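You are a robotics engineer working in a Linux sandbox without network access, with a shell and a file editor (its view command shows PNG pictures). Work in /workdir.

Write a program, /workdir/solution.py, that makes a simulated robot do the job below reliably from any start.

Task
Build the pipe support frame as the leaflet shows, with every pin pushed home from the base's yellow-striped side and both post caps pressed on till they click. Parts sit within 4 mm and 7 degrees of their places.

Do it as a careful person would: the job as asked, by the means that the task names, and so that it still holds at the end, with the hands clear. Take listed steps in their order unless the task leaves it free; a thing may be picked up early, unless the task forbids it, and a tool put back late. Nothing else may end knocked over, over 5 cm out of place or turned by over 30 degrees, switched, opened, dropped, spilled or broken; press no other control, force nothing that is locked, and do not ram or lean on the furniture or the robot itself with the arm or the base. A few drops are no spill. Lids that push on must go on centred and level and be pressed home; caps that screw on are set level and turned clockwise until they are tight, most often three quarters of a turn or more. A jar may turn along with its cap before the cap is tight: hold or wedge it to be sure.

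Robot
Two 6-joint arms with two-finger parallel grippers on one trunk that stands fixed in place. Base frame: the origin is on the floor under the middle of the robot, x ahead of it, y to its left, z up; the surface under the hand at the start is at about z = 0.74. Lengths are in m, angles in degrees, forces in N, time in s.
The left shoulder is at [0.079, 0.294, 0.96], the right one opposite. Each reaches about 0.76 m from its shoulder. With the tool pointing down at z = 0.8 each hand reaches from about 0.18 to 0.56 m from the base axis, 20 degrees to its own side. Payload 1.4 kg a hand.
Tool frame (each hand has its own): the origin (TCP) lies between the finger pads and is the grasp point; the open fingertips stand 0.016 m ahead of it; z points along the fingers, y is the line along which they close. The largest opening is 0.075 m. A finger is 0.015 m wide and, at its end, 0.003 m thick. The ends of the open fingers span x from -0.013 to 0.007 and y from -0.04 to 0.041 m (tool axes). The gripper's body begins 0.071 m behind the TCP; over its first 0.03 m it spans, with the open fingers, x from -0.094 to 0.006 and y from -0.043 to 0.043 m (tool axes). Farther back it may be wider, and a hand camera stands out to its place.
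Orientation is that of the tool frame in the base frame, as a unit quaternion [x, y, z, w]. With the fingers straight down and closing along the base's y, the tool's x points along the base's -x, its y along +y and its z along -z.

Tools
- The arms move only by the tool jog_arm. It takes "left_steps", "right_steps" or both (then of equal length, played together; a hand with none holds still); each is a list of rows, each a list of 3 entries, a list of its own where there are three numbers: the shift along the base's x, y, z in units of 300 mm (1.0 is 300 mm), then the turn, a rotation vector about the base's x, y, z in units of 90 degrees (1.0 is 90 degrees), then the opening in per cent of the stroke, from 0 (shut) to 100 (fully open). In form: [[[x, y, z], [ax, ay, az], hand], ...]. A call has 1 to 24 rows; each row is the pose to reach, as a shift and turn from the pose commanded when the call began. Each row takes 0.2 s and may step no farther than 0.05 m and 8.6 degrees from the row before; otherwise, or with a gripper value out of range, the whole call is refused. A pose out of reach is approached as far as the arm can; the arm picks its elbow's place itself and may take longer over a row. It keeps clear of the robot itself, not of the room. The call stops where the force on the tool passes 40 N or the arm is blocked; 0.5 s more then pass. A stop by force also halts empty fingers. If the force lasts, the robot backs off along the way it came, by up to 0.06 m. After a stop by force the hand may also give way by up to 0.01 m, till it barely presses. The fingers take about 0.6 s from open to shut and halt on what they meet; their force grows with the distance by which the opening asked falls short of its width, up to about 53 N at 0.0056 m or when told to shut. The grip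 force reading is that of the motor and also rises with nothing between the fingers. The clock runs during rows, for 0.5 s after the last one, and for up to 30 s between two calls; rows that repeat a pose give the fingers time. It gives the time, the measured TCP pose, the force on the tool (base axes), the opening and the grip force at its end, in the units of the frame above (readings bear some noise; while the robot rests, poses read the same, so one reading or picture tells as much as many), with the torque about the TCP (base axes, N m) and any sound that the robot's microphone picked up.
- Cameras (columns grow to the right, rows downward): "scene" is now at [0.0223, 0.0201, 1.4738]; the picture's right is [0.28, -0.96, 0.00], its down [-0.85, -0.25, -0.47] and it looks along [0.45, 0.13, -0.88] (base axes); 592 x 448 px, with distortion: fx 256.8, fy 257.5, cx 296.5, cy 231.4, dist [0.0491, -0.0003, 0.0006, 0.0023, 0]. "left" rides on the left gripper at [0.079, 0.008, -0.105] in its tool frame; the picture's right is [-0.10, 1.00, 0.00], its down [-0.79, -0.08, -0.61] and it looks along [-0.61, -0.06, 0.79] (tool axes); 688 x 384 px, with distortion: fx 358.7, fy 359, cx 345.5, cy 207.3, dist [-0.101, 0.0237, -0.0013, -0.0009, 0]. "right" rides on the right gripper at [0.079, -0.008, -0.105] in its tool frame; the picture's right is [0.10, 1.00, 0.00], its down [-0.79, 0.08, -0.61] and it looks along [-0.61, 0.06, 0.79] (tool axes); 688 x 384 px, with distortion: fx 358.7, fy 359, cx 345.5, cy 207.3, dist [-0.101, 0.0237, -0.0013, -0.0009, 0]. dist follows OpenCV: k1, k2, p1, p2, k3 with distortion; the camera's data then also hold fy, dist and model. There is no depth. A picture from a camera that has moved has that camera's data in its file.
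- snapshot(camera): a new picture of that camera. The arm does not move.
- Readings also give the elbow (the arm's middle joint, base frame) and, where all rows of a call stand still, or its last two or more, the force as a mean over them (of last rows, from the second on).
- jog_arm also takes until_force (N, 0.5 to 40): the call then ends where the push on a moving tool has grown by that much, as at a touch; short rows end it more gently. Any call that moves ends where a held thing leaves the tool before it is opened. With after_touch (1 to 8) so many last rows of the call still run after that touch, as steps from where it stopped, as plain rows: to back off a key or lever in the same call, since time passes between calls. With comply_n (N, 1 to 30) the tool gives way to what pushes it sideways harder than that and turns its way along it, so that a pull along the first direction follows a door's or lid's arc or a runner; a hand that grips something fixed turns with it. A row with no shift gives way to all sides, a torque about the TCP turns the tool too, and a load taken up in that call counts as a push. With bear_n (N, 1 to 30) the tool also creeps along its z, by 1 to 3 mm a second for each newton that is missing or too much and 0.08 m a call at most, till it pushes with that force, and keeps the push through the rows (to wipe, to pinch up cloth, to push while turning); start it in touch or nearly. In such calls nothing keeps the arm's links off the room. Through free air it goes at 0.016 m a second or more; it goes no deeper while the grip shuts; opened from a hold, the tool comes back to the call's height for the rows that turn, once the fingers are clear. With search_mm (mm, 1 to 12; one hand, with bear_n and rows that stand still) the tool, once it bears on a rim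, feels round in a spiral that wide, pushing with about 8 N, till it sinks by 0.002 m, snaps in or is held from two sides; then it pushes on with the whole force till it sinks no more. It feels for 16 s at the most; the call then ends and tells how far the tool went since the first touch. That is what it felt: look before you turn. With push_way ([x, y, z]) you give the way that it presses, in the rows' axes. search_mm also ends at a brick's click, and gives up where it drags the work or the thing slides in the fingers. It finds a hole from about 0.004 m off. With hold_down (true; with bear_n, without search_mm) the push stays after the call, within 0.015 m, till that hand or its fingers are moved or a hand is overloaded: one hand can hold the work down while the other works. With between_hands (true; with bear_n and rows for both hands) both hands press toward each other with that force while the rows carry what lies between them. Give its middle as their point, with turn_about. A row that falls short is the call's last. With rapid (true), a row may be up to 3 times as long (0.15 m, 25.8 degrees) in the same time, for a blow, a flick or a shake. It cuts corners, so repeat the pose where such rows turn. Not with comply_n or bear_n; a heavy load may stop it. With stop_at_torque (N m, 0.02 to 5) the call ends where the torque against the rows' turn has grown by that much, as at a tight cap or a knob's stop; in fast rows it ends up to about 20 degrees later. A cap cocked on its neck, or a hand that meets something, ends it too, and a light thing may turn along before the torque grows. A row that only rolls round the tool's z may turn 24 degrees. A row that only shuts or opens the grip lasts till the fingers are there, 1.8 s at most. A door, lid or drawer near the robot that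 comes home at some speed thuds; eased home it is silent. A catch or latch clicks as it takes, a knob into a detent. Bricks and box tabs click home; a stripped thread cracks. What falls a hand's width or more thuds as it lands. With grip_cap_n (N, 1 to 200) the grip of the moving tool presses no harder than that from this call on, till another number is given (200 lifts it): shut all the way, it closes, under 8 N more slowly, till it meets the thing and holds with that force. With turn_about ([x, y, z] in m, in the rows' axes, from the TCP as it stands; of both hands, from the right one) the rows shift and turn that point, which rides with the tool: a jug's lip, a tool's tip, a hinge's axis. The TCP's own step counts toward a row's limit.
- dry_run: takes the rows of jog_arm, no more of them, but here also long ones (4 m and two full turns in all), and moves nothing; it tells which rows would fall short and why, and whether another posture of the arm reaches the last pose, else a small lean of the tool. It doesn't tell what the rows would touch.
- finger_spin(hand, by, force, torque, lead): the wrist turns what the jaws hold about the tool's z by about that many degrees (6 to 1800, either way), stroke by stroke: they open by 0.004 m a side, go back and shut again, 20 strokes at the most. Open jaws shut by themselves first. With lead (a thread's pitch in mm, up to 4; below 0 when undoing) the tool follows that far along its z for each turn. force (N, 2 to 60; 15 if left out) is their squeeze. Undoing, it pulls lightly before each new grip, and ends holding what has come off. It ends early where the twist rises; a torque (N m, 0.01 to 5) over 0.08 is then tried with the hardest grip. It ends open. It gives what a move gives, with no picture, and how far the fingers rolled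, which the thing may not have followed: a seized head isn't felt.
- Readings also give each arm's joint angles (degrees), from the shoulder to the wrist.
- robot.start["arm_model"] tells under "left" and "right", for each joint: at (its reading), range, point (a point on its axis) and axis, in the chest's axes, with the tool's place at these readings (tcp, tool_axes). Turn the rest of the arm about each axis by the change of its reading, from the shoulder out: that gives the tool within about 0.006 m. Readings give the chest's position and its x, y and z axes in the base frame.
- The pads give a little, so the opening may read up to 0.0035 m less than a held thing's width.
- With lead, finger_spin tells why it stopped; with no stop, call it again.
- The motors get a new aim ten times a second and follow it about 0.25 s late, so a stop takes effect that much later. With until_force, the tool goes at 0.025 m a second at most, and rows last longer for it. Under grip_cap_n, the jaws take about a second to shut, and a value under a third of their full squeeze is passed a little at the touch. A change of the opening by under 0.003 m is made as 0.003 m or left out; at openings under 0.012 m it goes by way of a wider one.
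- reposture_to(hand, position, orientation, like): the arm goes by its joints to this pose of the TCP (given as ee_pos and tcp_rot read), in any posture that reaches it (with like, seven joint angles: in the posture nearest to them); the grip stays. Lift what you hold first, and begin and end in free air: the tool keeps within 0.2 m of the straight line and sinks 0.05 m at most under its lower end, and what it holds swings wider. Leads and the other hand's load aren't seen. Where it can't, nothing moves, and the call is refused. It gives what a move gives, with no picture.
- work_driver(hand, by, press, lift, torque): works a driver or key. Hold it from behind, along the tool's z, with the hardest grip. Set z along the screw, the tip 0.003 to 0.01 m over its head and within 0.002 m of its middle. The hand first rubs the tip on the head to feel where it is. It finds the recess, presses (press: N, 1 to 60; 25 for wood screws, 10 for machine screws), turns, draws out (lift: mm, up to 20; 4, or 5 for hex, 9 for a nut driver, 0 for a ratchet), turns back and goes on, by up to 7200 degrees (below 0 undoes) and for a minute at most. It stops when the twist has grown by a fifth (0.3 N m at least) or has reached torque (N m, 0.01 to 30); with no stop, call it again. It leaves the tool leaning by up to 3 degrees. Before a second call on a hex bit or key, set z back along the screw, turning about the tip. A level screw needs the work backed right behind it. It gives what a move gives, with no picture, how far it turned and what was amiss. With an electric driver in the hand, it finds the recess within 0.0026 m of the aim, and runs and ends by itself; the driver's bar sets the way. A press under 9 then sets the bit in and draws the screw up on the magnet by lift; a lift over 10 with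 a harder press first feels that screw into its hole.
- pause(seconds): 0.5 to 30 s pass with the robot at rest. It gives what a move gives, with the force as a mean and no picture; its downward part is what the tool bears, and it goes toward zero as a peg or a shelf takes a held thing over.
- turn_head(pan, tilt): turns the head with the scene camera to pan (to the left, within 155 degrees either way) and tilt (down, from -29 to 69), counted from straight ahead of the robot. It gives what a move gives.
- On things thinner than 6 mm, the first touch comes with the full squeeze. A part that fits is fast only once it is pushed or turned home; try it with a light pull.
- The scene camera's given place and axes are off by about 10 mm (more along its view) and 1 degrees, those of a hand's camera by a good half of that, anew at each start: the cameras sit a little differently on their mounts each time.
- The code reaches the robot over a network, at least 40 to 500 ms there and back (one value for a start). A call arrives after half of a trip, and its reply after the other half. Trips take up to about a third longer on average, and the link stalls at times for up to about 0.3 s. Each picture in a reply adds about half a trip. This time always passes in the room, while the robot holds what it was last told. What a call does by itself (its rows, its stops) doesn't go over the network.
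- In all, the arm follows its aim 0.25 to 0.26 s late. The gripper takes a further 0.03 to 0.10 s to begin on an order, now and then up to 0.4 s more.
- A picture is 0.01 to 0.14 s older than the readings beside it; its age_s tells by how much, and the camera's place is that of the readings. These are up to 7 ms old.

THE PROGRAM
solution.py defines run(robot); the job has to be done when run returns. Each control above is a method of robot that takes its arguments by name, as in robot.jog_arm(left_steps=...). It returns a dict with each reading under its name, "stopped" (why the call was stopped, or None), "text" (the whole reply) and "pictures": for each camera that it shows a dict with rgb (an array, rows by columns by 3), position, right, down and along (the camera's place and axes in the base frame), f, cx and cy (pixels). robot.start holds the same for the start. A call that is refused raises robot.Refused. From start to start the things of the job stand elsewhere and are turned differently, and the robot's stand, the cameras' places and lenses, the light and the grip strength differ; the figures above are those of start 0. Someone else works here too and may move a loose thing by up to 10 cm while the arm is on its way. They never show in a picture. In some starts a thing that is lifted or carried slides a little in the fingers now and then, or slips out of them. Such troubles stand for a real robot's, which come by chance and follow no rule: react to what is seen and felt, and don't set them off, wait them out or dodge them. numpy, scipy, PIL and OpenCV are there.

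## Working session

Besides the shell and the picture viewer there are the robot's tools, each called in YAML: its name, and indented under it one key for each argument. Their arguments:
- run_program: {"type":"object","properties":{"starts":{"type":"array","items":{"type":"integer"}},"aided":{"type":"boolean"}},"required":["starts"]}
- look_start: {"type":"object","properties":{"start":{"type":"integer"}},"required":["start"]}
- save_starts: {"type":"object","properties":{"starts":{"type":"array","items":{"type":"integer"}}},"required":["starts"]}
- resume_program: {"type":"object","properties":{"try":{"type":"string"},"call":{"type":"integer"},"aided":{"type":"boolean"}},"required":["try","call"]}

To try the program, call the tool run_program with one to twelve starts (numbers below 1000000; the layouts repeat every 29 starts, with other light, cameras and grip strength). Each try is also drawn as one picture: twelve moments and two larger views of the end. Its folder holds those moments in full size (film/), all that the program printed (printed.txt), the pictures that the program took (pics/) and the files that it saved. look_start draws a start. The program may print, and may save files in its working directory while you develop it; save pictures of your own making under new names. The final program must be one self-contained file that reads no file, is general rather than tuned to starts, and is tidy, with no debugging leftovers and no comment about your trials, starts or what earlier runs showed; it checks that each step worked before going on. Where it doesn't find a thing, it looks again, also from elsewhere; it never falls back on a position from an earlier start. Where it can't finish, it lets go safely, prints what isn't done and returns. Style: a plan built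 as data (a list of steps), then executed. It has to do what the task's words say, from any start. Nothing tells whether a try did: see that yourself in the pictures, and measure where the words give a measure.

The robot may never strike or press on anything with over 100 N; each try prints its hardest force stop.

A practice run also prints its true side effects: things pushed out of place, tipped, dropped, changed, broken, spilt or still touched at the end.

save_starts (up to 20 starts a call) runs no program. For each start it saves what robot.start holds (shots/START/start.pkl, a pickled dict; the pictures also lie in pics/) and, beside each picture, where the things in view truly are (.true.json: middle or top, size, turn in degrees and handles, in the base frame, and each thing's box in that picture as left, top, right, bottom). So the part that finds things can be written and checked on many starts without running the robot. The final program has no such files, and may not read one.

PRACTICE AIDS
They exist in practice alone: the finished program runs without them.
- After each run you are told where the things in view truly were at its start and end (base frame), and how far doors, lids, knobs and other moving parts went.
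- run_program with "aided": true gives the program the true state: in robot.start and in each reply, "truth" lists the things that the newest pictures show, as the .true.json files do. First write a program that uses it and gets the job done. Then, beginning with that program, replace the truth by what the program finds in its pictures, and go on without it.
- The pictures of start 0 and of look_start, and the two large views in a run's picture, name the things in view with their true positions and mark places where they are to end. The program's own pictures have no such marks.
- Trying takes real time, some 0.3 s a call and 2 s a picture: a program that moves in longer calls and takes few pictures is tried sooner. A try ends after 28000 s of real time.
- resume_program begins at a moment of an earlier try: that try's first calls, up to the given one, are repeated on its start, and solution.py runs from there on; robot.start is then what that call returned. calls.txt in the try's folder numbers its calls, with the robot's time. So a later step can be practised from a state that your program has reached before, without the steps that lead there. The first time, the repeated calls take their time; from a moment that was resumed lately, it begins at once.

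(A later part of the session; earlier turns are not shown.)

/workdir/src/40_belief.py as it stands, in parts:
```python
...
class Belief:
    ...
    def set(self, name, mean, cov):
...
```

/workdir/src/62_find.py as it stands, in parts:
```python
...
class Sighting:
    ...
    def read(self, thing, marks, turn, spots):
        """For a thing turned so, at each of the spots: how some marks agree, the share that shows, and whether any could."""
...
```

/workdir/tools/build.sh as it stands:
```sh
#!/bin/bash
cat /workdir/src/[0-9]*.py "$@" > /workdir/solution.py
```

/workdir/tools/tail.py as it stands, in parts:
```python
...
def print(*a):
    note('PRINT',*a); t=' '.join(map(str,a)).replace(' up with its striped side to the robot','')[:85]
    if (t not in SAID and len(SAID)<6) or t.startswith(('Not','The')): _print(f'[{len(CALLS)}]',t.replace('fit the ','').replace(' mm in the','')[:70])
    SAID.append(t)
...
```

```bash
cd /workdir && cat src/30_fit.py src/40_belief.py src/45_space.py; cat tools/build.sh; tools/py -m pyflakes --version; tools/py -m pycodestyle --version
```

```text
# ---------------------------------------------------------------- fitting shapes to pictures

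class Picture:
    """A camera's picture, with the lens model and the solids that stand in the way."""

    def __init__(self, data, arm=None):
        self.arm = arm
        self.rgb = np.ascontiguousarray(data["rgb"])
        self.smooth = cv2.GaussianBlur(self.rgb.astype(np.float32), (0, 0), 0.6)
        self.size = np.array(self.rgb.shape[1::-1])
        self.focal = np.array([data["f"], data.get("fy", data["f"])])
        self.centre = np.array([data["cx"], data["cy"]]) - 0.5
        self.dist = np.array(data.get("dist", np.zeros(5)), float)
        axes = np.column_stack([data["right"], data["down"], data["along"]])
        self.given = pose(data["position"], Rotation.from_matrix(axes).as_matrix())
        self.blockers = []

    def project(self, points):
        depth = np.maximum(points[..., 2], 1e-3)
        x, y = points[..., 0] / depth, points[..., 1] / depth
        k1, k2, p1, p2, k3 = self.dist
        r2 = np.minimum(x * x + y * y, 4.0)
        radial = 1 + r2 * (k1 + r2 * (k2 + r2 * k3))
        return np.stack([x * radial + 2 * p1 * x * y + p2 * (r2 + 2 * x * x),
                         y * radial + 2 * p2 * x * y + p1 * (r2 + 2 * y * y)], axis=-1) * self.focal + self.centre

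    def rays(self, pixels):
        matrix = np.array([[self.focal[0], 0, self.centre[0]], [0, self.focal[1], self.centre[1]], [0, 0, 1]])
        flat = cv2.undistortPoints(np.asarray(pixels, float).reshape(-1, 1, 2), matrix, self.dist)[:, 0]
        return np.column_stack([flat, np.ones(len(flat))])

    def shows(self, points, border=4):
        """Which points (camera axes) lie in the picture with nothing known in front of them."""
        pixels = self.project(points)
        keep = (points[:, 2] > 0.02) & (pixels > border).all(1) & (pixels < self.size - 1 - border).all(1)
        for place, solids, margin in self.blockers:
            back = inverse(place)
            local = apply(back, points)
            for solid in solids:
                keep[keep] = ~solid.hides(back[:3, 3], local[keep], margin)
        return keep

    def sample(self, pixels, image=None):
        image = self.smooth if image is None else image
        pixels = pixels.astype(np.float32)
        return cv2.remap(image, pixels[..., 0], pixels[..., 1], cv2.INTER_LINEAR, borderMode=cv2.BORDER_REPLICATE)


class Outline:
    """The edges of a shape as they would show in a picture with the shape at `place` (camera axes)."""

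    def __init__(self, picture, shape, place):
        at, tangent, out, cue, trust, edge = shape.seen_from(inverse(place)[:3, 3])
        keep = picture.shows(apply(place, at))
        self.share = keep.mean() if len(keep) else 0.0
        self.picture, self.place = picture, place
        self.at, self.cue, self.trust, self.edge = at[keep], cue[keep], trust[keep], edge[keep]
        self.pixels = self.pixels_at(place)
        along = unit(picture.project(apply(place, self.at + 1e-4 * tangent[keep])) - self.pixels)
        self.normal = along[:, ::-1] * [1, -1]
        outward = picture.project(apply(place, self.at + 1e-4 * out[keep])) - self.pixels
        self.normal *= np.where((outward * self.normal).sum(1) < 0, -1, 1)[:, None]
        self.flaw = 0.25 ** 2 + (0.15 * MM * picture.focal[0] / apply(place, self.at)[:, 2]) ** 2
        self.weight = self.trust / (0.5 ** 2 + self.flaw * np.bincount(self.edge)[self.edge] / 2)

    def pixels_at(self, place):
        return self.picture.project(apply(place, self.at))

    def offsets(self, place):
        """How far each point moves along its normal, in pixels, if the shape stands at place."""
        return ((self.pixels_at(place) - self.pixels) * self.normal).sum(1)

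    def jacobian(self):
        return np.column_stack([self.offsets(nudge(self.place, 1e-5 * e)) for e in np.eye(6)]) / 1e-5

    def profiles(self, reach):
        """Edge strength (about 1 for a plain edge) along each point's normal, every half pixel."""
        steps = np.arange(-reach - 0.5, reach + 1, 0.5)
        line = self.pixels[:, None] + steps[None, :, None] * self.normal[:, None]
        along = self.normal[:, None, ::-1] * [1, -1]
        before, middle, after = (self.picture.sample(line + k * along) for k in (-1.5, 0, 1.5))
        colour = (before + middle + after) / 3
        inward = colour[:, :-2] - colour[:, 2:]
        cued = np.maximum((inward * CUES[self.cue][:, None]).sum(2), 0)
        slope = np.where(self.cue[:, None] == ANY, np.linalg.norm(inward, axis=2), cued)
        askew = np.linalg.norm(after - before, axis=2)[:, 1:-1] / 3
        straight = slope ** 2 / (slope ** 2 + 2 * askew ** 2 + 1e-6)
        scale = 3.0 + 0.05 * colour[:, 1:-1].mean(2)
        return steps[1:-1], slope, slope * straight / scale

    def candidates(self, reach, count=4):
        """The strongest edges across each point: their offsets in pixels and their merits in 0..1."""
        steps, slope, strength = self.profiles(reach)
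        low, mid, high = slope[:, :-2], slope[:, 1:-1], slope[:, 2:]
        peaks = np.where((mid >= low) & (mid > high), strength[:, 1:-1], 0)
        where = steps[1:-1] + 0.25 * (high - low) / np.maximum(2 * mid - low - high, 1e-6)
        best = np.argsort(-peaks, axis=1)[:, :count]
        peaks = np.take_along_axis(peaks, best, 1)
        merit = peaks ** 2 / (peaks ** 2 + 0.6 ** 2) * (peaks / (peaks[:, :1] + 1e-6)) ** 0.25
        return np.where(peaks > 0, np.take_along_axis(where, best, 1), 1e3), merit


@dataclass
class Fit:
    """A fitted pose, what the picture says about it (info, pull), and the share of its edges that show.

    Its freedom is the log of the number of unlike poses among which it was sought.
    """
    place: np.ndarray
    info: np.ndarray = field(default_factory=lambda: np.zeros((6, 6)))
    pull: np.ndarray = field(default_factory=lambda: np.zeros(6))
    support: float = 0.0
    points: int = 0
    surprise: float = 0.0
    freedom: float = 0.0

    @property
    def worth(self):
        return self.support - 0.004 * self.surprise


def settle(picture, shape, start, prior, cov, reaches=(6, 3, 2.5)):
    """Draws a shape's edges onto the picture's, from `start`, against a prior belief (prior, cov).

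    Blur and glare make outlines swell or shrink, so a seventh unknown stands for that.
    """
    place = start
    for reach in reaches:
        outline = Outline(picture, shape, place)
        if len(outline.at) < 8:
            return Fit(start)
        found, merit = outline.candidates(reach)
        jacobian = np.column_stack([outline.jacobian(), outline.trust == 1])
        stiffness = np.linalg.inv(block_diag(cov, outline.flaw.mean()))
        back, step = np.r_[step_between(place, prior), 0], np.zeros(7)
        leeway = np.minimum((jacobian[:, :6] @ cov * jacobian[:, :6]).sum(1, keepdims=True), reach ** 2 / 4 - 1)
        for part in (1, 0.5, 0.25, 0.1, 0, 0):
            match = merit * np.exp(-0.5 * (found - (jacobian @ step)[:, None]) ** 2 / (0.8 ** 2 + part * leeway))
            share = match / (match.sum(1, keepdims=True) + 0.15)
            info = (jacobian.T * (outline.weight * share.sum(1))) @ jacobian
            pull = jacobian.T @ (outline.weight * (share * np.where(share > 0, found, 0)).sum(1))
            step = np.linalg.solve(info + stiffness, pull + stiffness @ back)
        place = nudge(place, step[:6])
    hits = (merit * np.exp(-0.5 * (found - (jacobian @ step)[:, None]) ** 2)).max(1)
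    off = step_between(prior, place)
    swell = info[:6, 6] / (info[6, 6] + stiffness[6, 6])
    info, pull = info[:6, :6] - np.outer(swell, info[6, :6]), pull[:6] - swell * pull[6]
    return Fit(place, info, pull - info @ step[:6], np.average(hits, weights=outline.trust), len(hits),
               off @ stiffness[:6, :6] @ off)


def fit(picture, shape, prior, cov, tries=3):
    """Finds a shape near where it is believed to be (camera axes), anywhere within that belief."""
    outline = Outline(picture, shape, prior)
    if len(outline.at) < 8:
        return Fit(prior)
    root = np.linalg.cholesky(cov)
    moves = outline.jacobian() @ root
    _, sizes, ways = np.linalg.svd(moves / np.sqrt(len(moves)), full_matrices=False)
    if sizes[0] < 1.2:
        return settle(picture, shape, prior, prior, cov)
    reach = int(np.clip(3.5 * np.linalg.norm(moves, axis=1).max(), 6, 70))
    steps, _, strength = outline.profiles(reach)
    merit = (strength ** 2 / (strength ** 2 + 1.0)).astype(np.float32)
    rng = np.random.default_rng(0)
    draws = np.vstack([np.zeros(6), rng.normal(size=(2500, 6)) * 1.3 * np.minimum(sizes / 2, 1)]) @ ways
    rows = np.arange(len(moves))
    for blur in np.geomspace(max(sizes[0] / 3, 1.0), 1.0, 4):
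        soft = cv2.GaussianBlur(cv2.dilate(merit, np.ones((1, 2 * int(blur) + 1))), (0, 1), 2 * blur)
        index = np.clip(np.rint((draws @ moves.T - steps[0]) * 2).astype(int), 0, len(steps) - 1)
        score = soft[rows, index] @ outline.trust / outline.trust.sum() - 0.003 * (draws ** 2).sum(1)
        kept = []
        for i in np.argsort(-score)[:400]:
            if all(np.linalg.norm(ways @ (draws[i] - other) * sizes) > 1.5 * blur for other in kept):
                kept.append(draws[i])
                if len(kept) == 10:
                    break
        jitter = rng.normal(size=(120, 6)) * np.minimum(0.7 * blur / sizes, 0.6) @ ways
        draws = (np.array(kept)[:, None] + np.vstack([np.zeros(6), jitter])).reshape(-1, 6)
    fits = [settle(picture, shape, nudge(prior, root @ draw), prior, cov) for draw in kept[:tries]]
    return replace(max(fits, key=lambda found: found.worth), freedom=np.log(np.maximum(sizes, 1)).sum())


# ---------------------------------------------------------------- what is known, and how well

class Guess:
    """A pose, with how it depends on the unknowns of the belief."""

    def __init__(self, mean, slope):
        self.mean, self.slope = mean, slope

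    def __matmul__(self, other):
        if isinstance(other, Guess):
            return Guess(self.mean @ other.mean, adjoint(inverse(other.mean)) @ self.slope + other.slope)
        return Guess(self.mean @ other, adjoint(inverse(other)) @ self.slope)

    def inverse(self):
        return Guess(inverse(self.mean), -adjoint(self.mean) @ self.slope)


class Belief:
    """A Kalman filter over named poses: the flaws of the arms and cameras, and the parts' places."""

    def __init__(self):
        self.means, self.slots = {}, {}
        self.cov = np.zeros((0, 0))

    def set(self, name, mean, cov):
        if name not in self.slots:
            self.slots[name] = slice(len(self.cov), len(self.cov) + 6)
            self.cov = np.pad(self.cov, (0, 6))
        slot = self.slots[name]
        self.cov[slot, :] = self.cov[:, slot] = 0
        self.cov[slot, slot] = cov
        self.means[name] = mean

    def loosen(self, name, cov):
        self.cov[self.slots[name], self.slots[name]] += cov

    def fade(self, name, keep, cov):
        """Lets a passing error die down to the share `keep`; a new one of covariance cov takes its place."""
        slot = self.slots[name]
        self.cov[slot, :] *= keep
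        self.cov[:, slot] *= keep
        self.cov[slot, slot] += (1 - keep ** 2) * cov
        self.means[name] = nudge(np.eye(4), keep * step_between(np.eye(4), self.means[name]))

    def fixed(self, mean):
        return Guess(mean, np.zeros((6, len(self.cov))))

    def __getitem__(self, name):
        guess = self.fixed(self.means[name])
        guess.slope[:, self.slots[name]] = np.eye(6)
        return guess

    def doubt(self, guess):
        return guess.slope @ self.cov @ guess.slope.T

    def doubt_after(self, guess, slope, noise):
        """The doubt that a measurement of this slope and noise would leave."""
        across = guess.slope @ self.cov @ slope.T
        return self.doubt(guess) - across @ np.linalg.solve(slope @ self.cov @ slope.T + noise, across.T)

    def learn(self, guess, found, floor):
        """Takes in a fit of the pose that `guess` stands for; floor is the least error a fit has."""
        soften = np.linalg.inv(np.eye(6) + found.info @ floor)
        info = soften @ found.info
        pull = soften @ found.pull + info @ step_between(guess.mean, found.place)
        across = self.cov @ guess.slope.T
        gain = across @ np.linalg.inv(np.eye(6) + info @ guess.slope @ across)
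        change = gain @ pull
        self.cov -= gain @ info @ across.T
        self.cov = (self.cov + self.cov.T) / 2
        for name, slot in self.slots.items():
            self.means[name] = nudge(self.means[name], change[slot])



# ---------------------------------------------------------------- keeping clear

FAR = 0.05


class Obstacles:
    """Boxes, given as pairs of a pose and the limits of some boxes in its axes."""

    def __init__(self, bodies):
        bodies = [(np.eye(4), np.zeros((0, 3, 2))), *bodies]
        self.into = np.concatenate([inverse(place @ shifts(bulk.mean(axis=2))) for place, bulk in bodies])[:, :3]
        self.halves = np.concatenate([np.diff(bulk)[..., 0] / 2 for _, bulk in bodies])

    @staticmethod
    def _depth(local, halves):
        over = np.abs(local) - halves
        return np.sqrt((np.maximum(over, 0) ** 2).sum(axis=-2)) + np.minimum(over.max(axis=-2), 0)

    def room(self, clouds):
        """The least distance (FAR at most) for each posture of some clouds: (frames, points, radius)."""
        least = np.full(len(clouds[0][0]), FAR)
        for frames, points, radius in clouds:
            middle = (points.min(axis=0) + points.max(axis=0)) / 2
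            reach = np.linalg.norm(points - middle, axis=1).max() + radius + FAR
            near = self._depth(self.into @ (frames @ np.r_[middle, 1]).T, self.halves[..., None]) < reach
            points = np.vstack([points.T, np.ones(len(points))]).astype(np.float32)
            boxes, postures = np.nonzero(near)
            for first in range(0, len(boxes), 500):
                b, p = boxes[first:first + 500], postures[first:first + 500]
                local = (self.into[b] @ frames[p]).astype(np.float32) @ points
                depth = self._depth(local, self.halves[b, :, None].astype(np.float32))
                np.minimum.at(least, p, depth.min(axis=1) - radius)
        return least


def joint_line(a, b, pitch):
    """Postures from a to b, both included, between which no part of the arm moves much over pitch."""
    return np.linspace(a, b, 2 + int(np.linalg.norm((b - a) * LEVERS) / pitch))


def way_out(posture, room, rng):
    """A trail of postures that leads from a tight place to where there is more room(postures)."""
    trail, best = [posture], room(posture[None])[0]
    for step in np.geomspace(0.004, 0.02, 12):
        if best > 0.03:
            break
        near = trail[-1] + step * unit(rng.normal(size=(40, 6))) / LEVERS
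        rooms = np.where(joint_slack(near) > 1, room(near), -1)
        if rooms.max() > best:
            trail, best = trail + [near[rooms.argmax()]], rooms.max()
    return np.array(trail)


def find_route(start, goal, hints, spare, rng):
    """Corners of a short path in joint angles along which spare(postures) stays positive, or None.

    Where a leg turns out to be barred, all legs that pass close by that spot become dearer.
    """
    if spare(joint_line(start, goal, 0.01)).min() > 0:
        return [goal]
    along = np.clip(rng.uniform(-0.4, 1.4, size=(400, 1)), 0, 1)
    nodes = np.vstack([hints, start + along * (goal - start)
                       + rng.normal(size=(400, 6)) * rng.choice([8, 16, 28], size=(400, 1))])
    nodes = nodes[joint_slack(nodes) > 1]
    nodes = np.vstack([start, goal, nodes[spare(nodes) > 0]])
    squares = (((nodes[:, None] - nodes) * LEVERS) ** 2).sum(axis=2) + 1e-9
    lengths, checked = squares ** 0.6 + 0.03, set()
    while len(checked) < 300:
        distance, before = dijkstra(lengths, indices=1, return_predecessors=True)
        if np.isinf(distance[0]):
            return None
        route = [0]
        while route[-1] != 1:
            route.append(before[route[-1]])
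        for a, b in zip(route, route[1:]):
            if (a, b) not in checked:
                checked.add((a, b))
                leg = joint_line(nodes[a], nodes[b], 0.01)
                spares = spare(leg)
                if spares.min() <= 0:
                    away = (((nodes - leg[spares.argmin()]) * LEVERS) ** 2).sum(axis=1)
                    ahead = (away[:, None] - away + squares) / 2
                    share = np.clip(ahead / squares, 0, 1)
                    lengths += 0.08 * np.exp(-(away[:, None] - 2 * share * ahead + share ** 2 * squares) / 0.07 ** 2)
                    lengths[a, b] = lengths[b, a] = np.inf
                    break
        else:
            return list(nodes[route[1:]])
    return None
#!/bin/bash
cat /workdir/src/[0-9]*.py "$@" > /workdir/solution.py
python3.13: No module named pyflakes
python3.13: No module named pycodestyle
```

```bash
cd /workdir && cat > tools/lint.py <<'EOF'
import ast,re,glob,collections
src=''.join(open(f).read() for f in sorted(glob.glob('/workdir/src/[0-9]*.py')))
t=ast.parse(src); words=collections.Counter(re.findall(r'\w+',src)); defs=[]
for n in ast.walk(t):
    if isinstance(n,(ast.FunctionDef,ast.ClassDef)): defs.append(n.name)
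    if isinstance(n,ast.Attribute) and isinstance(n.ctx,ast.Store): defs.append(n.attr)
    if isinstance(n,(ast.Import,ast.ImportFrom)): defs+=[a.asname or a.name for a in n.names]
    if isinstance(n,ast.FunctionDef):
        st={x.id for x in ast.walk(n) if isinstance(x,ast.Name) and isinstance(x.ctx,ast.Store)}|{a.arg for a in n.args.args}
        ld={x.id for x in ast.walk(n) if isinstance(x,ast.Name) and isinstance(x.ctx,ast.Load)}
        if u:=st-ld-{'_','self'}: print('unused in',n.name,u)
for n in t.body:
    if isinstance(n,ast.Assign): defs+=[x.id for x in ast.walk(n) if isinstance(x,ast.Name) and isinstance(x.ctx,ast.Store)]
print('once',[d for d in set(defs) if words[d]<=defs.count(d) and not d.startswith('__')])
for f in sorted(glob.glob('/workdir/src/[0-9]*.py')):
    for i,l in enumerate(open(f),1):
        if len(l.rstrip('\n'))>120: print(f[13:],i,len(l)-1)
EOF
tools/py tools/lint.py | tr '\n' ';'
```

```text
once [];27_robot.py 41 122;50_arm.py 26 125;50_arm.py 140 124;50_arm.py 189 124;55_bench.py 82 121;55_bench.py 92 129;55_bench.py 168 121;55_bench.py 178 121;55_bench.py 222 124;60_grips.py 18 125;60_grips.py 37 126;60_grips.py 86 125;60_grips.py 151 122;62_find.py 80 131;62_find.py 85 127;62_find.py 89 125;62_find.py 104 126;62_find.py 105 122;62_find.py 106 121;62_find.py 108 128;62_find.py 109 128;62_find.py 111 121;62_find.py 149 125;62_find.py 152 128;62_find.py 157 138;62_find.py 165 121;62_find.py 169 123;62_find.py 184 124;62_find.py 190 141;62_find.py 205 126;65_survey.py 53 130;65_survey.py 71 133;65_survey.py 94 123;65_survey.py 100 133;65_survey.py 106 123;70_handle.py 38 121;70_handle.py 52 121;70_handle.py 152 125;70_handle.py 223 126;70_handle.py 242 122;75_base.py 5 121;75_base.py 26 124;75_base.py 28 130;75_base.py 55 124;75_base.py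 64 128;75_base.py 89 123;78_build.py 28 122;78_build.py 80 121;78_build.py 138 121;78_build.py 187 121;78_build.py 281 122;78_build.py 310 131;78_build.py 330 124;
```

run_program:
  starts: [320,321,322,323,325,326,329,330,331,333,334,337]

```text
start 320: the program ran to its end; ended at 1357 s after 941 calls; force stops 0; side effects: none; picture: runs/031_start320/film.png
truly, at the start (base frame, m): frame base middle [0.417, -0.109, 0.768], turned -158.0 degrees; frame post middle [0.427, 0.079, 0.835], turned 35.0 degrees; frame pin middle [0.388, 0.282, 0.763], turned -90.0 degrees; frame pin middle [0.388, 0.23, 0.763], turned -90.0 degrees; frame pin middle [0.388, 0.178, 0.763], turned -90.0 degrees; frame crossbar middle [0.282, 0.24, 0.755], turned -98.0 degrees; pipe cradle middle [0.539, 0.371, 0.755], turned -119.0 degrees; frame post middle [0.614, -0.356, 0.835], turned 147.0 degrees; frame pin middle [0.388, -0.318, 0.763], turned -90.0 degrees; frame pin middle [0.388, -0.37, 0.763], turned -90.0 degrees; frame pin middle [0.388, -0.422, 0.763], turned -90.0 degrees; frame crossbar middle [0.272, -0.376, 0.755], turned -90.0 degrees; pipe cradle middle [0.538, -0.418, 0.755], turned 120.0 degrees; post cap middle [0.332, 0.037, 0.751], turned 132.0 degrees; post cap middle [0.61, -0.42, 0.751], turned 115.0 degrees
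truly, at the end (base frame, m): frame base middle [0.441, -0.105, 0.768], turned -81.0 degrees; frame post middle [0.425, -0.006, 0.847], turned -81.0 degrees; frame pin middle [0.45, -0.205, 0.886], turned -81.0 degrees; frame pin middle [0.417, -0.007, 0.816], turned -82.0 degrees; frame pin middle [0.418, -0.007, 0.886], turned -81.0 degrees; frame crossbar middle [0.442, -0.105, 0.906], turned -81.0 degrees; pipe cradle middle [0.443, -0.105, 0.924], turned 100.0 degrees; frame post middle [0.457, -0.203, 0.847], turned -171.0 degrees; frame pin middle [0.413, -0.008, 0.782], turned -80.0 degrees; frame pin middle [0.445, -0.206, 0.782], turned -72.0 degrees; frame pin middle [0.45, -0.204, 0.816], turned -81.0 degrees; frame crossbar middle [0.442, -0.105, 0.836], turned 99.0 degrees; pipe cradle middle [0.442, -0.105, 0.854], turned 99.0 degrees; post cap middle [0.425, -0.006, 0.945], turned -81.0 degrees; post cap middle [0.457, -0.203, 0.945], turned -171.0 degrees; lock bolt middle [0.312, 0.494, 0.772], turned -90.0 degrees
[209] right post: stopped in row 5 (right hand): the held thing left the too
[941] The frame is built.
cpu 132 calls 941

start 321: the program ran to its end; ended at 1722 s after 1078 calls; force stops 0; side effects: none; picture: runs/031_start321/film.png
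truly, at the start (base frame, m): frame base middle [0.401, -0.056, 0.768], turned -172.0 degrees; frame post middle [0.261, 0.175, 0.835], turned 101.0 degrees; frame pin middle [0.388, 0.282, 0.763], turned -90.0 degrees; frame pin middle [0.388, 0.23, 0.763], turned -90.0 degrees; frame pin middle [0.388, 0.178, 0.763], turned -90.0 degrees; frame crossbar middle [0.428, 0.083, 0.755], turned -167.0 degrees; pipe cradle middle [0.497, 0.425, 0.755], turned -54.0 degrees; frame post middle [0.485, -0.458, 0.835], turned 26.0 degrees; frame pin middle [0.388, -0.318, 0.763], turned -90.0 degrees; frame pin middle [0.388, -0.37, 0.763], turned -90.0 degrees; frame pin middle [0.388, -0.422, 0.763], turned -90.0 degrees; frame crossbar middle [0.275, -0.385, 0.755], turned -103.0 degrees; post cap middle [0.58, 0.269, 0.751], turned -116.0 degrees; post cap middle [0.396, -0.206, 0.751], turned 180.0 degrees; leaflet middle [0.687, 0.0, 0.873], turned -84.0 degrees
truly, at the end (base frame, m): frame base middle [0.458, -0.106, 0.768], turned -83.0 degrees; frame post middle [0.446, -0.007, 0.847], turned 7.0 degrees; frame pin middle [0.462, -0.207, 0.886], turned -84.0 degrees; frame pin middle [0.439, -0.008, 0.886], turned -83.0 degrees; frame pin middle [0.438, -0.007, 0.816], turned -83.0 degrees; frame crossbar middle [0.458, -0.107, 0.906], turned 97.0 degrees; pipe cradle middle [0.458, -0.107, 0.854], turned -83.0 degrees; frame post middle [0.469, -0.205, 0.847], turned 97.0 degrees; frame pin middle [0.434, -0.008, 0.782], turned -84.0 degrees; frame pin middle [0.457, -0.207, 0.782], turned -81.0 degrees; frame pin middle [0.461, -0.206, 0.816], turned -84.0 degrees; frame crossbar middle [0.458, -0.106, 0.836], turned 97.0 degrees; pipe cradle middle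 [0.459, -0.107, 0.924], turned 96.0 degrees; post cap middle [0.306, 0.306, 0.751], turned 180.0 degrees; post cap middle [0.446, -0.007, 0.945], turned 97.0 degrees; lock bolt middle [0.312, 0.494, 0.772], turned -90.0 degrees
[975] cap on the right post: stopped in row 5 (right hand): the held thing l
[1020] cap on the right post: a cap isn't where it was
[1078] Not done: cap on the right post; check the pin at 30 left post; che
cpu 143 calls 1078

start 322: the program ran to its end; ended at 1570 s after 1091 calls; force stops 0; side effects: none; picture: runs/031_start322/film.png
truly, at the start (base frame, m): frame base middle [0.396, -0.061, 0.768], turned -177.0 degrees; frame post middle [0.406, 0.112, 0.835], turned -54.0 degrees; frame pin middle [0.338, 0.282, 0.763], turned -90.0 degrees; frame pin middle [0.338, 0.23, 0.763], turned -90.0 degrees; frame pin middle [0.338, 0.178, 0.763], turned -90.0 degrees; frame crossbar middle [0.213, 0.237, 0.755], turned -104.0 degrees; pipe cradle middle [0.56, 0.385, 0.755], turned 43.0 degrees; frame post middle [0.497, -0.392, 0.835], turned -138.0 degrees; frame pin middle [0.338, -0.318, 0.763], turned -90.0 degrees; frame pin middle [0.338, -0.37, 0.763], turned -90.0 degrees; frame pin middle [0.338, -0.422, 0.763], turned -90.0 degrees; frame crossbar middle [0.212, -0.317, 0.755], turned -90.0 degrees; pipe cradle middle [0.632, -0.382, 0.755], turned 155.0 degrees; post cap middle [0.599, 0.209, 0.751], turned 120.0 degrees; post cap middle [0.514, -0.163, 0.751], turned 118.0 degrees; leaflet middle [0.674, -0.085, 0.873], turned -95.0 degrees
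truly, at the end (base frame, m): frame base middle [0.452, -0.105, 0.768], turned -83.0 degrees; frame post middle [0.439, -0.006, 0.847], turned -83.0 degrees; frame pin middle [0.432, -0.007, 0.886], turned -83.0 degrees; frame pin middle [0.432, -0.006, 0.816], turned -83.0 degrees; frame pin middle [0.427, -0.007, 0.782], turned -92.0 degrees; frame crossbar middle [0.452, -0.105, 0.906], turned 97.0 degrees; pipe cradle middle [0.453, -0.106, 0.924], turned -83.0 degrees; frame post middle [0.464, -0.204, 0.847], turned -83.0 degrees; frame pin middle [0.451, -0.205, 0.781], turned -82.0 degrees; frame pin middle [0.456, -0.205, 0.816], turned -83.0 degrees; frame pin middle [0.456, -0.205, 0.886], turned -85.0 degrees; frame crossbar middle [0.452, -0.105, 0.836], turned 97.0 degrees; pipe cradle middle [0.453, -0.104, 0.854], turned 97.0 degrees; post cap middle [0.439, -0.006, 0.945], turned 97.0 degrees; post cap middle [0.464, -0.204, 0.945], turned 7.0 degrees; lock bolt middle [0.262, 0.494, 0.772], turned -90.0 degrees
[559] lower crossbar: stopped in row 9 (right hand): the held thing left the
[1091] The frame is built.
cpu 155 calls 1091

start 323: the program ran to its end; ended at 1319 s after 947 calls; force stops 0; side effects: none; picture: runs/031_start323/film.png
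truly, at the start (base frame, m): frame base middle [0.453, 0.024, 0.768], turned -125.0 degrees; frame post middle [0.426, 0.203, 0.835], turned 171.0 degrees; frame pin middle [0.388, 0.382, 0.763], turned -90.0 degrees; frame pin middle [0.388, 0.33, 0.763], turned -90.0 degrees; frame pin middle [0.388, 0.278, 0.763], turned -90.0 degrees; frame crossbar middle [0.257, 0.221, 0.755], turned -85.0 degrees; pipe cradle middle [0.586, 0.355, 0.755], turned -30.0 degrees; frame post middle [0.472, -0.158, 0.835], turned 65.0 degrees; frame pin middle [0.388, -0.218, 0.763], turned -90.0 degrees; frame pin middle [0.388, -0.27, 0.763], turned -90.0 degrees; frame pin middle [0.388, -0.322, 0.763], turned -90.0 degrees; frame crossbar middle [0.251, -0.204, 0.755], turned -97.0 degrees; pipe cradle middle [0.469, -0.4, 0.755], turned -113.0 degrees; post cap middle [0.508, 0.359, 0.751], turned -25.0 degrees; post cap middle [0.308, -0.374, 0.751], turned -152.0 degrees; leaflet middle [0.703, 0.069, 0.873], turned -88.0 degrees
truly, at the end (base frame, m): frame base middle [0.447, 0.06, 0.768], turned -98.0 degrees; frame post middle [0.461, 0.159, 0.847], turned -98.0 degrees; frame pin middle [0.452, 0.16, 0.816], turned -97.0 degrees; frame pin middle [0.448, 0.161, 0.781], turned -99.0 degrees; frame pin middle [0.421, -0.037, 0.782], turned -99.0 degrees; frame crossbar middle [0.448, 0.061, 0.836], turned -98.0 degrees; pipe cradle middle [0.449, 0.06, 0.854], turned -98.0 degrees; frame post middle [0.434, -0.039, 0.847], turned -8.0 degrees; frame pin middle [0.427, -0.038, 0.886], turned -98.0 degrees; frame pin middle [0.427, -0.037, 0.816], turned -98.0 degrees; frame pin middle [0.453, 0.161, 0.886], turned -98.0 degrees; frame crossbar middle [0.448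, 0.061, 0.906], turned -98.0 degrees; pipe cradle middle [0.448, 0.061, 0.924], turned -98.0 degrees; post cap middle [0.461, 0.159, 0.945], turned -8.0 degrees; post cap middle [0.434, -0.039, 0.945], turned -98.0 degrees; lock bolt middle [0.312, 0.594, 0.772], turned -90.0 degrees
[947] The frame is built.
cpu 120 calls 947

start 325: the program ran to its end; ended at 1569 s after 952 calls; force stops 0; side effects: none; picture: runs/031_start325/film.png
truly, at the start (base frame, m): frame base middle [0.434, -0.081, 0.768], turned -99.0 degrees; frame post middle [0.547, 0.02, 0.835], turned 37.0 degrees; frame pin middle [0.388, 0.282, 0.763], turned -90.0 degrees; frame pin middle [0.388, 0.23, 0.763], turned -90.0 degrees; frame pin middle [0.388, 0.178, 0.763], turned -90.0 degrees; frame crossbar middle [0.248, 0.097, 0.755], turned -99.0 degrees; pipe cradle middle [0.544, 0.277, 0.755], turned 2.0 degrees; frame post middle [0.554, -0.187, 0.835], turned 140.0 degrees; frame pin middle [0.388, -0.318, 0.763], turned -90.0 degrees; frame pin middle [0.388, -0.37, 0.763], turned -90.0 degrees; frame pin middle [0.388, -0.422, 0.763], turned -90.0 degrees; frame crossbar middle [0.264, -0.356, 0.755], turned -74.0 degrees; pipe cradle middle [0.443, -0.494, 0.755], turned 2.0 degrees; post cap middle [0.607, 0.156, 0.751], turned 178.0 degrees; post cap middle [0.607, -0.358, 0.751], turned -89.0 degrees
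truly, at the end (base frame, m): frame base middle [0.447, -0.099, 0.768], turned -81.0 degrees; frame post middle [0.432, 0.0, 0.847], turned 9.0 degrees; frame pin middle [0.424, -0.001, 0.816], turned -82.0 degrees; frame pin middle [0.449, -0.2, 0.782], turned -82.0 degrees; frame pin middle [0.419, -0.002, 0.781], turned -79.0 degrees; frame crossbar middle [0.446, -0.099, 0.906], turned -81.0 degrees; pipe cradle middle [0.446, -0.098, 0.924], turned -81.0 degrees; frame post middle [0.462, -0.198, 0.847], turned 99.0 degrees; frame pin middle [0.454, -0.199, 0.816], turned -81.0 degrees; frame pin middle [0.454, -0.199, 0.886], turned -81.0 degrees; frame pin middle [0.425, -0.001, 0.886], turned -81.0 degrees; frame crossbar middle [0.447, -0.099, 0.836], turned -81.0 degrees; pipe cradle middle [0.448, -0.099, 0.854], turned 99.0 degrees; post cap middle [0.432, 0.0, 0.945], turned -171.0 degrees; post cap middle [0.462, -0.198, 0.945], turned -81.0 degrees; lock bolt middle [0.312, 0.494, 0.772], turned -90.0 degrees
[952] The frame is built.
cpu 139 calls 952

start 326: the program ran to its end; ended at 1535 s after 973 calls; force stops 0; side effects: none; picture: runs/031_start326/film.png
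truly, at the start (base frame, m): frame base middle [0.504, 0.014, 0.768], turned 134.0 degrees; frame post middle [0.519, 0.473, 0.835], turned 145.0 degrees; frame pin middle [0.438, 0.332, 0.763], turned -90.0 degrees; frame pin middle [0.438, 0.28, 0.763], turned -90.0 degrees; frame pin middle [0.438, 0.228, 0.763], turned -90.0 degrees; frame crossbar middle [0.286, 0.287, 0.755], turned -92.0 degrees; pipe cradle middle [0.62, 0.375, 0.755], turned 131.0 degrees; frame post middle [0.577, -0.342, 0.835], turned 106.0 degrees; frame pin middle [0.438, -0.268, 0.763], turned -90.0 degrees; frame pin middle [0.438, -0.32, 0.763], turned -90.0 degrees; frame pin middle [0.438, -0.372, 0.763], turned -90.0 degrees; frame crossbar middle [0.405, -0.177, 0.755], turned 179.0 degrees; pipe cradle middle [0.537, -0.431, 0.755], turned 56.0 degrees; post cap middle [0.407, 0.429, 0.751], turned 152.0 degrees; post cap middle [0.594, -0.177, 0.751], turned -49.0 degrees
truly, at the end (base frame, m): frame base middle [0.451, -0.054, 0.768], turned -84.0 degrees; frame post middle [0.461, -0.154, 0.847], turned 6.0 degrees; frame pin middle [0.435, 0.044, 0.886], turned -84.0 degrees; frame pin middle [0.435, 0.044, 0.816], turned -85.0 degrees; frame pin middle [0.429, 0.044, 0.782], turned -86.0 degrees; frame crossbar middle [0.452, -0.054, 0.906], turned -84.0 degrees; pipe cradle middle [0.453, -0.053, 0.924], turned 96.0 degrees; frame post middle [0.442, 0.045, 0.847], turned 96.0 degrees; frame pin middle [0.454, -0.154, 0.886], turned -85.0 degrees; frame pin middle [0.454, -0.154, 0.816], turned -84.0 degrees; frame pin middle [0.449, -0.154, 0.782], turned -83.0 degrees; frame crossbar middle [0.452, -0.055, 0.836], turned 96.0 degrees; pipe cradle middle [0.452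, -0.054, 0.854], turned 96.0 degrees; post cap middle [0.442, 0.045, 0.945], turned -174.0 degrees; post cap middle [0.461, -0.154, 0.945], turned -84.0 degrees; lock bolt middle [0.362, 0.544, 0.772], turned -90.0 degrees
[973] The frame is built.
cpu 136 calls 973

start 329: the program ran to its end; ended at 1403 s after 982 calls; force stops 0; side effects: none; picture: runs/031_start329/film.png
truly, at the start (base frame, m): frame base middle [0.389, -0.067, 0.768], turned 31.0 degrees; frame post middle [0.634, 0.18, 0.799], turned -11.0 degrees; frame pin middle [0.388, 0.282, 0.763], turned -90.0 degrees; frame pin middle [0.388, 0.23, 0.763], turned -90.0 degrees; frame pin middle [0.388, 0.178, 0.763], turned -90.0 degrees; frame crossbar middle [0.277, 0.231, 0.755], turned -94.0 degrees; pipe cradle middle [0.586, 0.326, 0.755], turned 13.0 degrees; frame post middle [0.363, -0.248, 0.835], turned -86.0 degrees; frame pin middle [0.388, -0.318, 0.763], turned -90.0 degrees; frame pin middle [0.388, -0.37, 0.763], turned -90.0 degrees; frame pin middle [0.388, -0.422, 0.763], turned -90.0 degrees; frame crossbar middle [0.237, -0.378, 0.755], turned -87.0 degrees; pipe cradle middle [0.351, -0.482, 0.755], turned -135.0 degrees; post cap middle [0.588, 0.42, 0.751], turned -31.0 degrees; post cap middle [0.625, -0.465, 0.751], turned -134.0 degrees; lock bolt middle [0.312, 0.494, 0.772], turned -90.0 degrees
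truly, at the end (base frame, m): frame base middle [0.449, -0.092, 0.768], turned -81.0 degrees; frame post middle [0.465, -0.191, 0.847], turned 9.0 degrees; frame pin middle [0.457, -0.192, 0.816], turned -79.0 degrees; frame pin middle [0.426, 0.006, 0.886], turned -80.0 degrees; frame pin middle [0.457, -0.192, 0.886], turned -79.0 degrees; frame crossbar middle [0.449, -0.091, 0.906], turned -81.0 degrees; pipe cradle middle [0.45, -0.092, 0.924], turned -80.0 degrees; frame post middle [0.433, 0.007, 0.847], turned 99.0 degrees; frame pin middle [0.421, 0.005, 0.782], turned -81.0 degrees; frame pin middle [0.453, -0.192, 0.782], turned -80.0 degrees; frame pin middle [0.426, 0.005, 0.816], turned -82.0 degrees; frame crossbar middle [0.449, -0.092, 0.836], turned 99.0 degrees; pipe cradle middle [0.451, -0.092, 0.854], turned -81.0 degrees; post cap middle [0.433, 0.007, 0.945], turned -171.0 degrees; post cap middle [0.465, -0.191, 0.945], turned -81.0 degrees; lock bolt middle [0.312, 0.494, 0.772], turned -90.0 degrees
[204] right post: a post has moved
[982] The frame is built.
cpu 137 calls 982

start 330: the program ran to its end; ended at 1605 s after 1302 calls; force stops 0; side effects: none; picture: runs/031_start330/film.png
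truly, at the start (base frame, m): frame base middle [0.514, 0.089, 0.768], turned 88.0 degrees; frame post middle [0.65, 0.326, 0.835], turned 115.0 degrees; frame pin middle [0.388, 0.382, 0.763], turned -90.0 degrees; frame pin middle [0.388, 0.33, 0.763], turned -90.0 degrees; frame pin middle [0.388, 0.278, 0.763], turned -90.0 degrees; frame crossbar middle [0.287, 0.311, 0.755], turned -91.0 degrees; pipe cradle middle [0.525, 0.358, 0.755], turned 103.0 degrees; frame post middle [0.489, -0.094, 0.835], turned 81.0 degrees; frame pin middle [0.388, -0.218, 0.763], turned -90.0 degrees; frame pin middle [0.388, -0.27, 0.763], turned -90.0 degrees; frame pin middle [0.388, -0.322, 0.763], turned -90.0 degrees; frame crossbar middle [0.287, -0.176, 0.755], turned -100.0 degrees; pipe cradle middle [0.677, -0.332, 0.755], turned 97.0 degrees; post cap middle [0.315, 0.489, 0.751], turned 106.0 degrees; post cap middle [0.427, -0.126, 0.751], turned 171.0 degrees; leaflet middle [0.709, 0.0, 0.873], turned -89.0 degrees
truly, at the end (base frame, m): frame base middle [0.437, 0.055, 0.768], turned -99.0 degrees; frame post middle [0.452, 0.154, 0.847], turned 82.0 degrees; frame pin middle [0.445, 0.154, 0.816], turned -98.0 degrees; frame pin middle [0.41, -0.042, 0.782], turned -102.0 degrees; frame pin middle [0.44, 0.156, 0.782], turned -107.0 degrees; frame crossbar middle [0.437, 0.055, 0.836], turned 81.0 degrees; pipe cradle middle [0.438, 0.055, 0.854], turned 81.0 degrees; frame post middle [0.422, -0.044, 0.847], turned 82.0 degrees; frame pin middle [0.415, -0.043, 0.816], turned -97.0 degrees; frame pin middle [0.446, 0.155, 0.886], turned -98.0 degrees; frame pin middle [0.415, -0.042, 0.886], turned -97.0 degrees; frame crossbar middle [0.438, 0.055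, 0.906], turned -99.0 degrees; pipe cradle middle [0.438, 0.055, 0.924], turned -99.0 degrees; post cap middle [0.452, 0.154, 0.945], turned -98.0 degrees; post cap middle [0.422, -0.044, 0.945], turned 172.0 degrees; lock bolt middle [0.312, 0.594, 0.772], turned -90.0 degrees
[704] pin at 65 right post: the pin doesn't go in
[1302] The frame is built.
cpu 167 calls 1302

start 331: the program ran to its end; ended at 1318 s after 933 calls; force stops 0; side effects: none; picture: runs/031_start331/film.png
truly, at the start (base frame, m): frame base middle [0.395, 0.0, 0.768], turned 102.0 degrees; frame post middle [0.431, 0.385, 0.835], turned -130.0 degrees; frame pin middle [0.338, 0.332, 0.763], turned -90.0 degrees; frame pin middle [0.338, 0.28, 0.763], turned -90.0 degrees; frame pin middle [0.338, 0.228, 0.763], turned -90.0 degrees; frame crossbar middle [0.241, 0.227, 0.755], turned -80.0 degrees; pipe cradle middle [0.52, 0.296, 0.755], turned 40.0 degrees; frame post middle [0.517, -0.005, 0.835], turned 98.0 degrees; frame pin middle [0.338, -0.268, 0.763], turned -90.0 degrees; frame pin middle [0.338, -0.32, 0.763], turned -90.0 degrees; frame pin middle [0.338, -0.372, 0.763], turned -90.0 degrees; frame crossbar middle [0.217, -0.324, 0.755], turned -86.0 degrees; pipe cradle middle [0.622, -0.215, 0.755], turned -18.0 degrees; post cap middle [0.517, 0.167, 0.751], turned 61.0 degrees; post cap middle [0.586, -0.355, 0.751], turned -52.0 degrees; leaflet middle [0.684, 0.049, 0.873], turned -95.0 degrees
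truly, at the end (base frame, m): frame base middle [0.438, -0.052, 0.768], turned -81.0 degrees; frame post middle [0.454, -0.151, 0.847], turned 99.0 degrees; frame pin middle [0.416, 0.045, 0.886], turned -81.0 degrees; frame pin middle [0.416, 0.045, 0.816], turned -81.0 degrees; frame pin middle [0.411, 0.045, 0.782], turned -90.0 degrees; frame crossbar middle [0.439, -0.052, 0.906], turned 99.0 degrees; pipe cradle middle [0.439, -0.052, 0.924], turned -81.0 degrees; frame post middle [0.423, 0.046, 0.847], turned 99.0 degrees; frame pin middle [0.446, -0.152, 0.886], turned -81.0 degrees; frame pin middle [0.446, -0.152, 0.816], turned -81.0 degrees; frame pin middle [0.441, -0.152, 0.782], turned -80.0 degrees; frame crossbar middle [0.439, -0.053, 0.836], turned -81.0 degrees; pipe cradle middle [0.439, -0.052, 0.854], turned -81.0 degrees; post cap middle [0.423, 0.046, 0.945], turned 9.0 degrees; post cap middle [0.454, -0.151, 0.945], turned -81.0 degrees; lock bolt middle [0.262, 0.544, 0.772], turned -90.0 degrees
[933] The frame is built.
cpu 137 calls 933

start 333: the program ran to its end; ended at 1394 s after 999 calls; force stops 0; side effects: none; picture: runs/031_start333/film.png
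truly, at the start (base frame, m): frame base middle [0.573, -0.053, 0.768], turned -98.0 degrees; frame post middle [0.672, 0.25, 0.835], turned -106.0 degrees; frame pin middle [0.488, 0.282, 0.763], turned -90.0 degrees; frame pin middle [0.488, 0.23, 0.763], turned -90.0 degrees; frame pin middle [0.488, 0.178, 0.763], turned -90.0 degrees; frame crossbar middle [0.343, 0.107, 0.755], turned -96.0 degrees; pipe cradle middle [0.381, 0.358, 0.755], turned -9.0 degrees; frame post middle [0.405, -0.109, 0.835], turned 67.0 degrees; frame pin middle [0.488, -0.318, 0.763], turned -90.0 degrees; frame pin middle [0.488, -0.37, 0.763], turned -90.0 degrees; frame pin middle [0.488, -0.422, 0.763], turned -90.0 degrees; frame crossbar middle [0.381, -0.378, 0.755], turned -81.0 degrees; pipe cradle middle [0.434, -0.216, 0.755], turned -168.0 degrees; post cap middle [0.574, 0.213, 0.751], turned -150.0 degrees; post cap middle [0.577, -0.241, 0.751], turned 59.0 degrees; lock bolt middle [0.412, 0.494, 0.772], turned -90.0 degrees
truly, at the end (base frame, m): frame base middle [0.446, -0.097, 0.768], turned -82.0 degrees; frame post middle [0.46, -0.196, 0.847], turned -172.0 degrees; frame pin middle [0.424, 0.0, 0.886], turned -82.0 degrees; frame pin middle [0.453, -0.197, 0.816], turned -82.0 degrees; frame pin middle [0.453, -0.197, 0.886], turned -83.0 degrees; frame crossbar middle [0.446, -0.098, 0.906], turned -82.0 degrees; pipe cradle middle [0.447, -0.098, 0.924], turned -81.0 degrees; frame post middle [0.431, 0.001, 0.847], turned -82.0 degrees; frame pin middle [0.448, -0.197, 0.782], turned -81.0 degrees; frame pin middle [0.419, 0.0, 0.782], turned -80.0 degrees; frame pin middle [0.424, 0.001, 0.816], turned -82.0 degrees; frame crossbar middle [0.446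, -0.097, 0.836], turned 98.0 degrees; pipe cradle middle [0.447, -0.097, 0.854], turned 99.0 degrees; post cap middle [0.431, 0.001, 0.945], turned -82.0 degrees; post cap middle [0.46, -0.196, 0.945], turned 98.0 degrees; lock bolt middle [0.412, 0.494, 0.772], turned -90.0 degrees
[584] cradle on the lower crossbar: a cradle has moved
[999] The frame is built.
cpu 139 calls 999

start 334: the program ran to its end; ended at 1738 s after 1042 calls; force stops 0; side effects: none; picture: runs/031_start334/film.png
truly, at the start (base frame, m): frame base middle [0.379, -0.108, 0.768], turned -92.0 degrees; frame post middle [0.379, 0.313, 0.761], turned 61.0 degrees; frame pin middle [0.306, 0.282, 0.758], turned -93.0 degrees; frame pin middle [0.338, 0.23, 0.763], turned -90.0 degrees; frame pin middle [0.338, 0.178, 0.763], turned -90.0 degrees; frame crossbar middle [0.213, 0.248, 0.755], turned -79.0 degrees; pipe cradle middle [0.627, 0.232, 0.755], turned 138.0 degrees; frame post middle [0.631, -0.363, 0.835], turned 179.0 degrees; frame pin middle [0.338, -0.318, 0.763], turned -90.0 degrees; frame pin middle [0.338, -0.37, 0.763], turned -90.0 degrees; frame pin middle [0.338, -0.422, 0.763], turned -90.0 degrees; frame crossbar middle [0.229, -0.254, 0.755], turned -88.0 degrees; pipe cradle middle [0.234, -0.494, 0.755], turned -105.0 degrees; post cap middle [0.587, 0.358, 0.751], turned -99.0 degrees; post cap middle [0.481, -0.48, 0.751], turned 150.0 degrees; leaflet middle [0.672, -0.07, 0.873], turned -89.0 degrees
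truly, at the end (base frame, m): frame base middle [0.436, -0.102, 0.768], turned -81.0 degrees; frame post middle [0.452, -0.201, 0.847], turned 9.0 degrees; frame pin middle [0.444, -0.202, 0.886], turned 100.0 degrees; frame pin middle [0.413, -0.004, 0.816], turned -80.0 degrees; frame pin middle [0.408, -0.005, 0.782], turned -82.0 degrees; frame crossbar middle [0.436, -0.102, 0.906], turned -81.0 degrees; pipe cradle middle [0.437, -0.101, 0.924], turned 100.0 degrees; frame post middle [0.42, -0.003, 0.847], turned -81.0 degrees; frame pin middle [0.439, -0.203, 0.782], turned -79.0 degrees; frame pin middle [0.444, -0.202, 0.816], turned -80.0 degrees; frame pin middle [0.413, -0.004, 0.886], turned -81.0 degrees; frame crossbar middle [0.437, -0.102, 0.836], turned 99.0 degrees; pipe cradle middle [0.437, -0.102, 0.854], turned -81.0 degrees; post cap middle [0.452, -0.201, 0.945], turned -81.0 degrees; post cap middle [0.42, -0.003, 0.945], turned -171.0 degrees; lock bolt middle [0.262, 0.494, 0.772], turned -90.0 degrees
[1042] The frame is built.
cpu 162 calls 1042

start 337: the program ran to its end; ended at 1774 s after 1209 calls; force stops 0; side effects: none; picture: runs/031_start337/film.png
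truly, at the start (base frame, m): frame base middle [0.57, -0.013, 0.768], turned -92.0 degrees; frame post middle [0.701, 0.305, 0.835], turned 107.0 degrees; frame pin middle [0.438, 0.332, 0.763], turned -90.0 degrees; frame pin middle [0.438, 0.28, 0.763], turned -90.0 degrees; frame pin middle [0.438, 0.228, 0.763], turned -90.0 degrees; frame crossbar middle [0.327, 0.337, 0.755], turned 86.0 degrees; pipe cradle middle [0.415, 0.053, 0.755], turned -148.0 degrees; frame post middle [0.424, -0.146, 0.835], turned 77.0 degrees; frame pin middle [0.438, -0.268, 0.763], turned -90.0 degrees; frame pin middle [0.438, -0.32, 0.763], turned -90.0 degrees; frame pin middle [0.438, -0.372, 0.763], turned -90.0 degrees; frame crossbar middle [0.343, -0.27, 0.755], turned -94.0 degrees; pipe cradle middle [0.626, -0.346, 0.755], turned -81.0 degrees; post cap middle [0.43, 0.425, 0.751], turned -108.0 degrees; post cap middle [0.703, -0.345, 0.751], turned -6.0 degrees; lock bolt middle [0.362, 0.544, 0.772], turned -90.0 degrees
truly, at the end (base frame, m): frame base middle [0.451, -0.047, 0.768], turned -82.0 degrees; frame post middle [0.466, -0.146, 0.847], turned 8.0 degrees; frame pin middle [0.458, -0.147, 0.886], turned -81.0 degrees; frame pin middle [0.43, 0.051, 0.886], turned -81.0 degrees; frame pin middle [0.458, -0.146, 0.816], turned -83.0 degrees; frame crossbar middle [0.451, -0.047, 0.906], turned -82.0 degrees; pipe cradle middle [0.452, -0.048, 0.854], turned 98.0 degrees; frame post middle [0.437, 0.052, 0.847], turned -82.0 degrees; frame pin middle [0.424, 0.051, 0.782], turned -80.0 degrees; frame pin middle [0.453, -0.148, 0.782], turned -81.0 degrees; frame pin middle [0.429, 0.051, 0.816], turned -82.0 degrees; frame crossbar middle [0.452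, -0.047, 0.836], turned 98.0 degrees; pipe cradle middle [0.452, -0.047, 0.924], turned -82.0 degrees; post cap middle [0.437, 0.052, 0.945], turned -172.0 degrees; post cap middle [0.694, -0.286, 0.751], turned -1.0 degrees; lock bolt middle [0.362, 0.544, 0.772], turned -90.0 degrees
[955] cradle on the upper crossbar: no cradle can be taken
[1178] cap on the right post: a cap isn't where it was
[1184] cap on the right post: no cap can be taken
[1209] Not done: cap on the right post; check the pin at 30 left post; che
cpu 214 calls 1209
```

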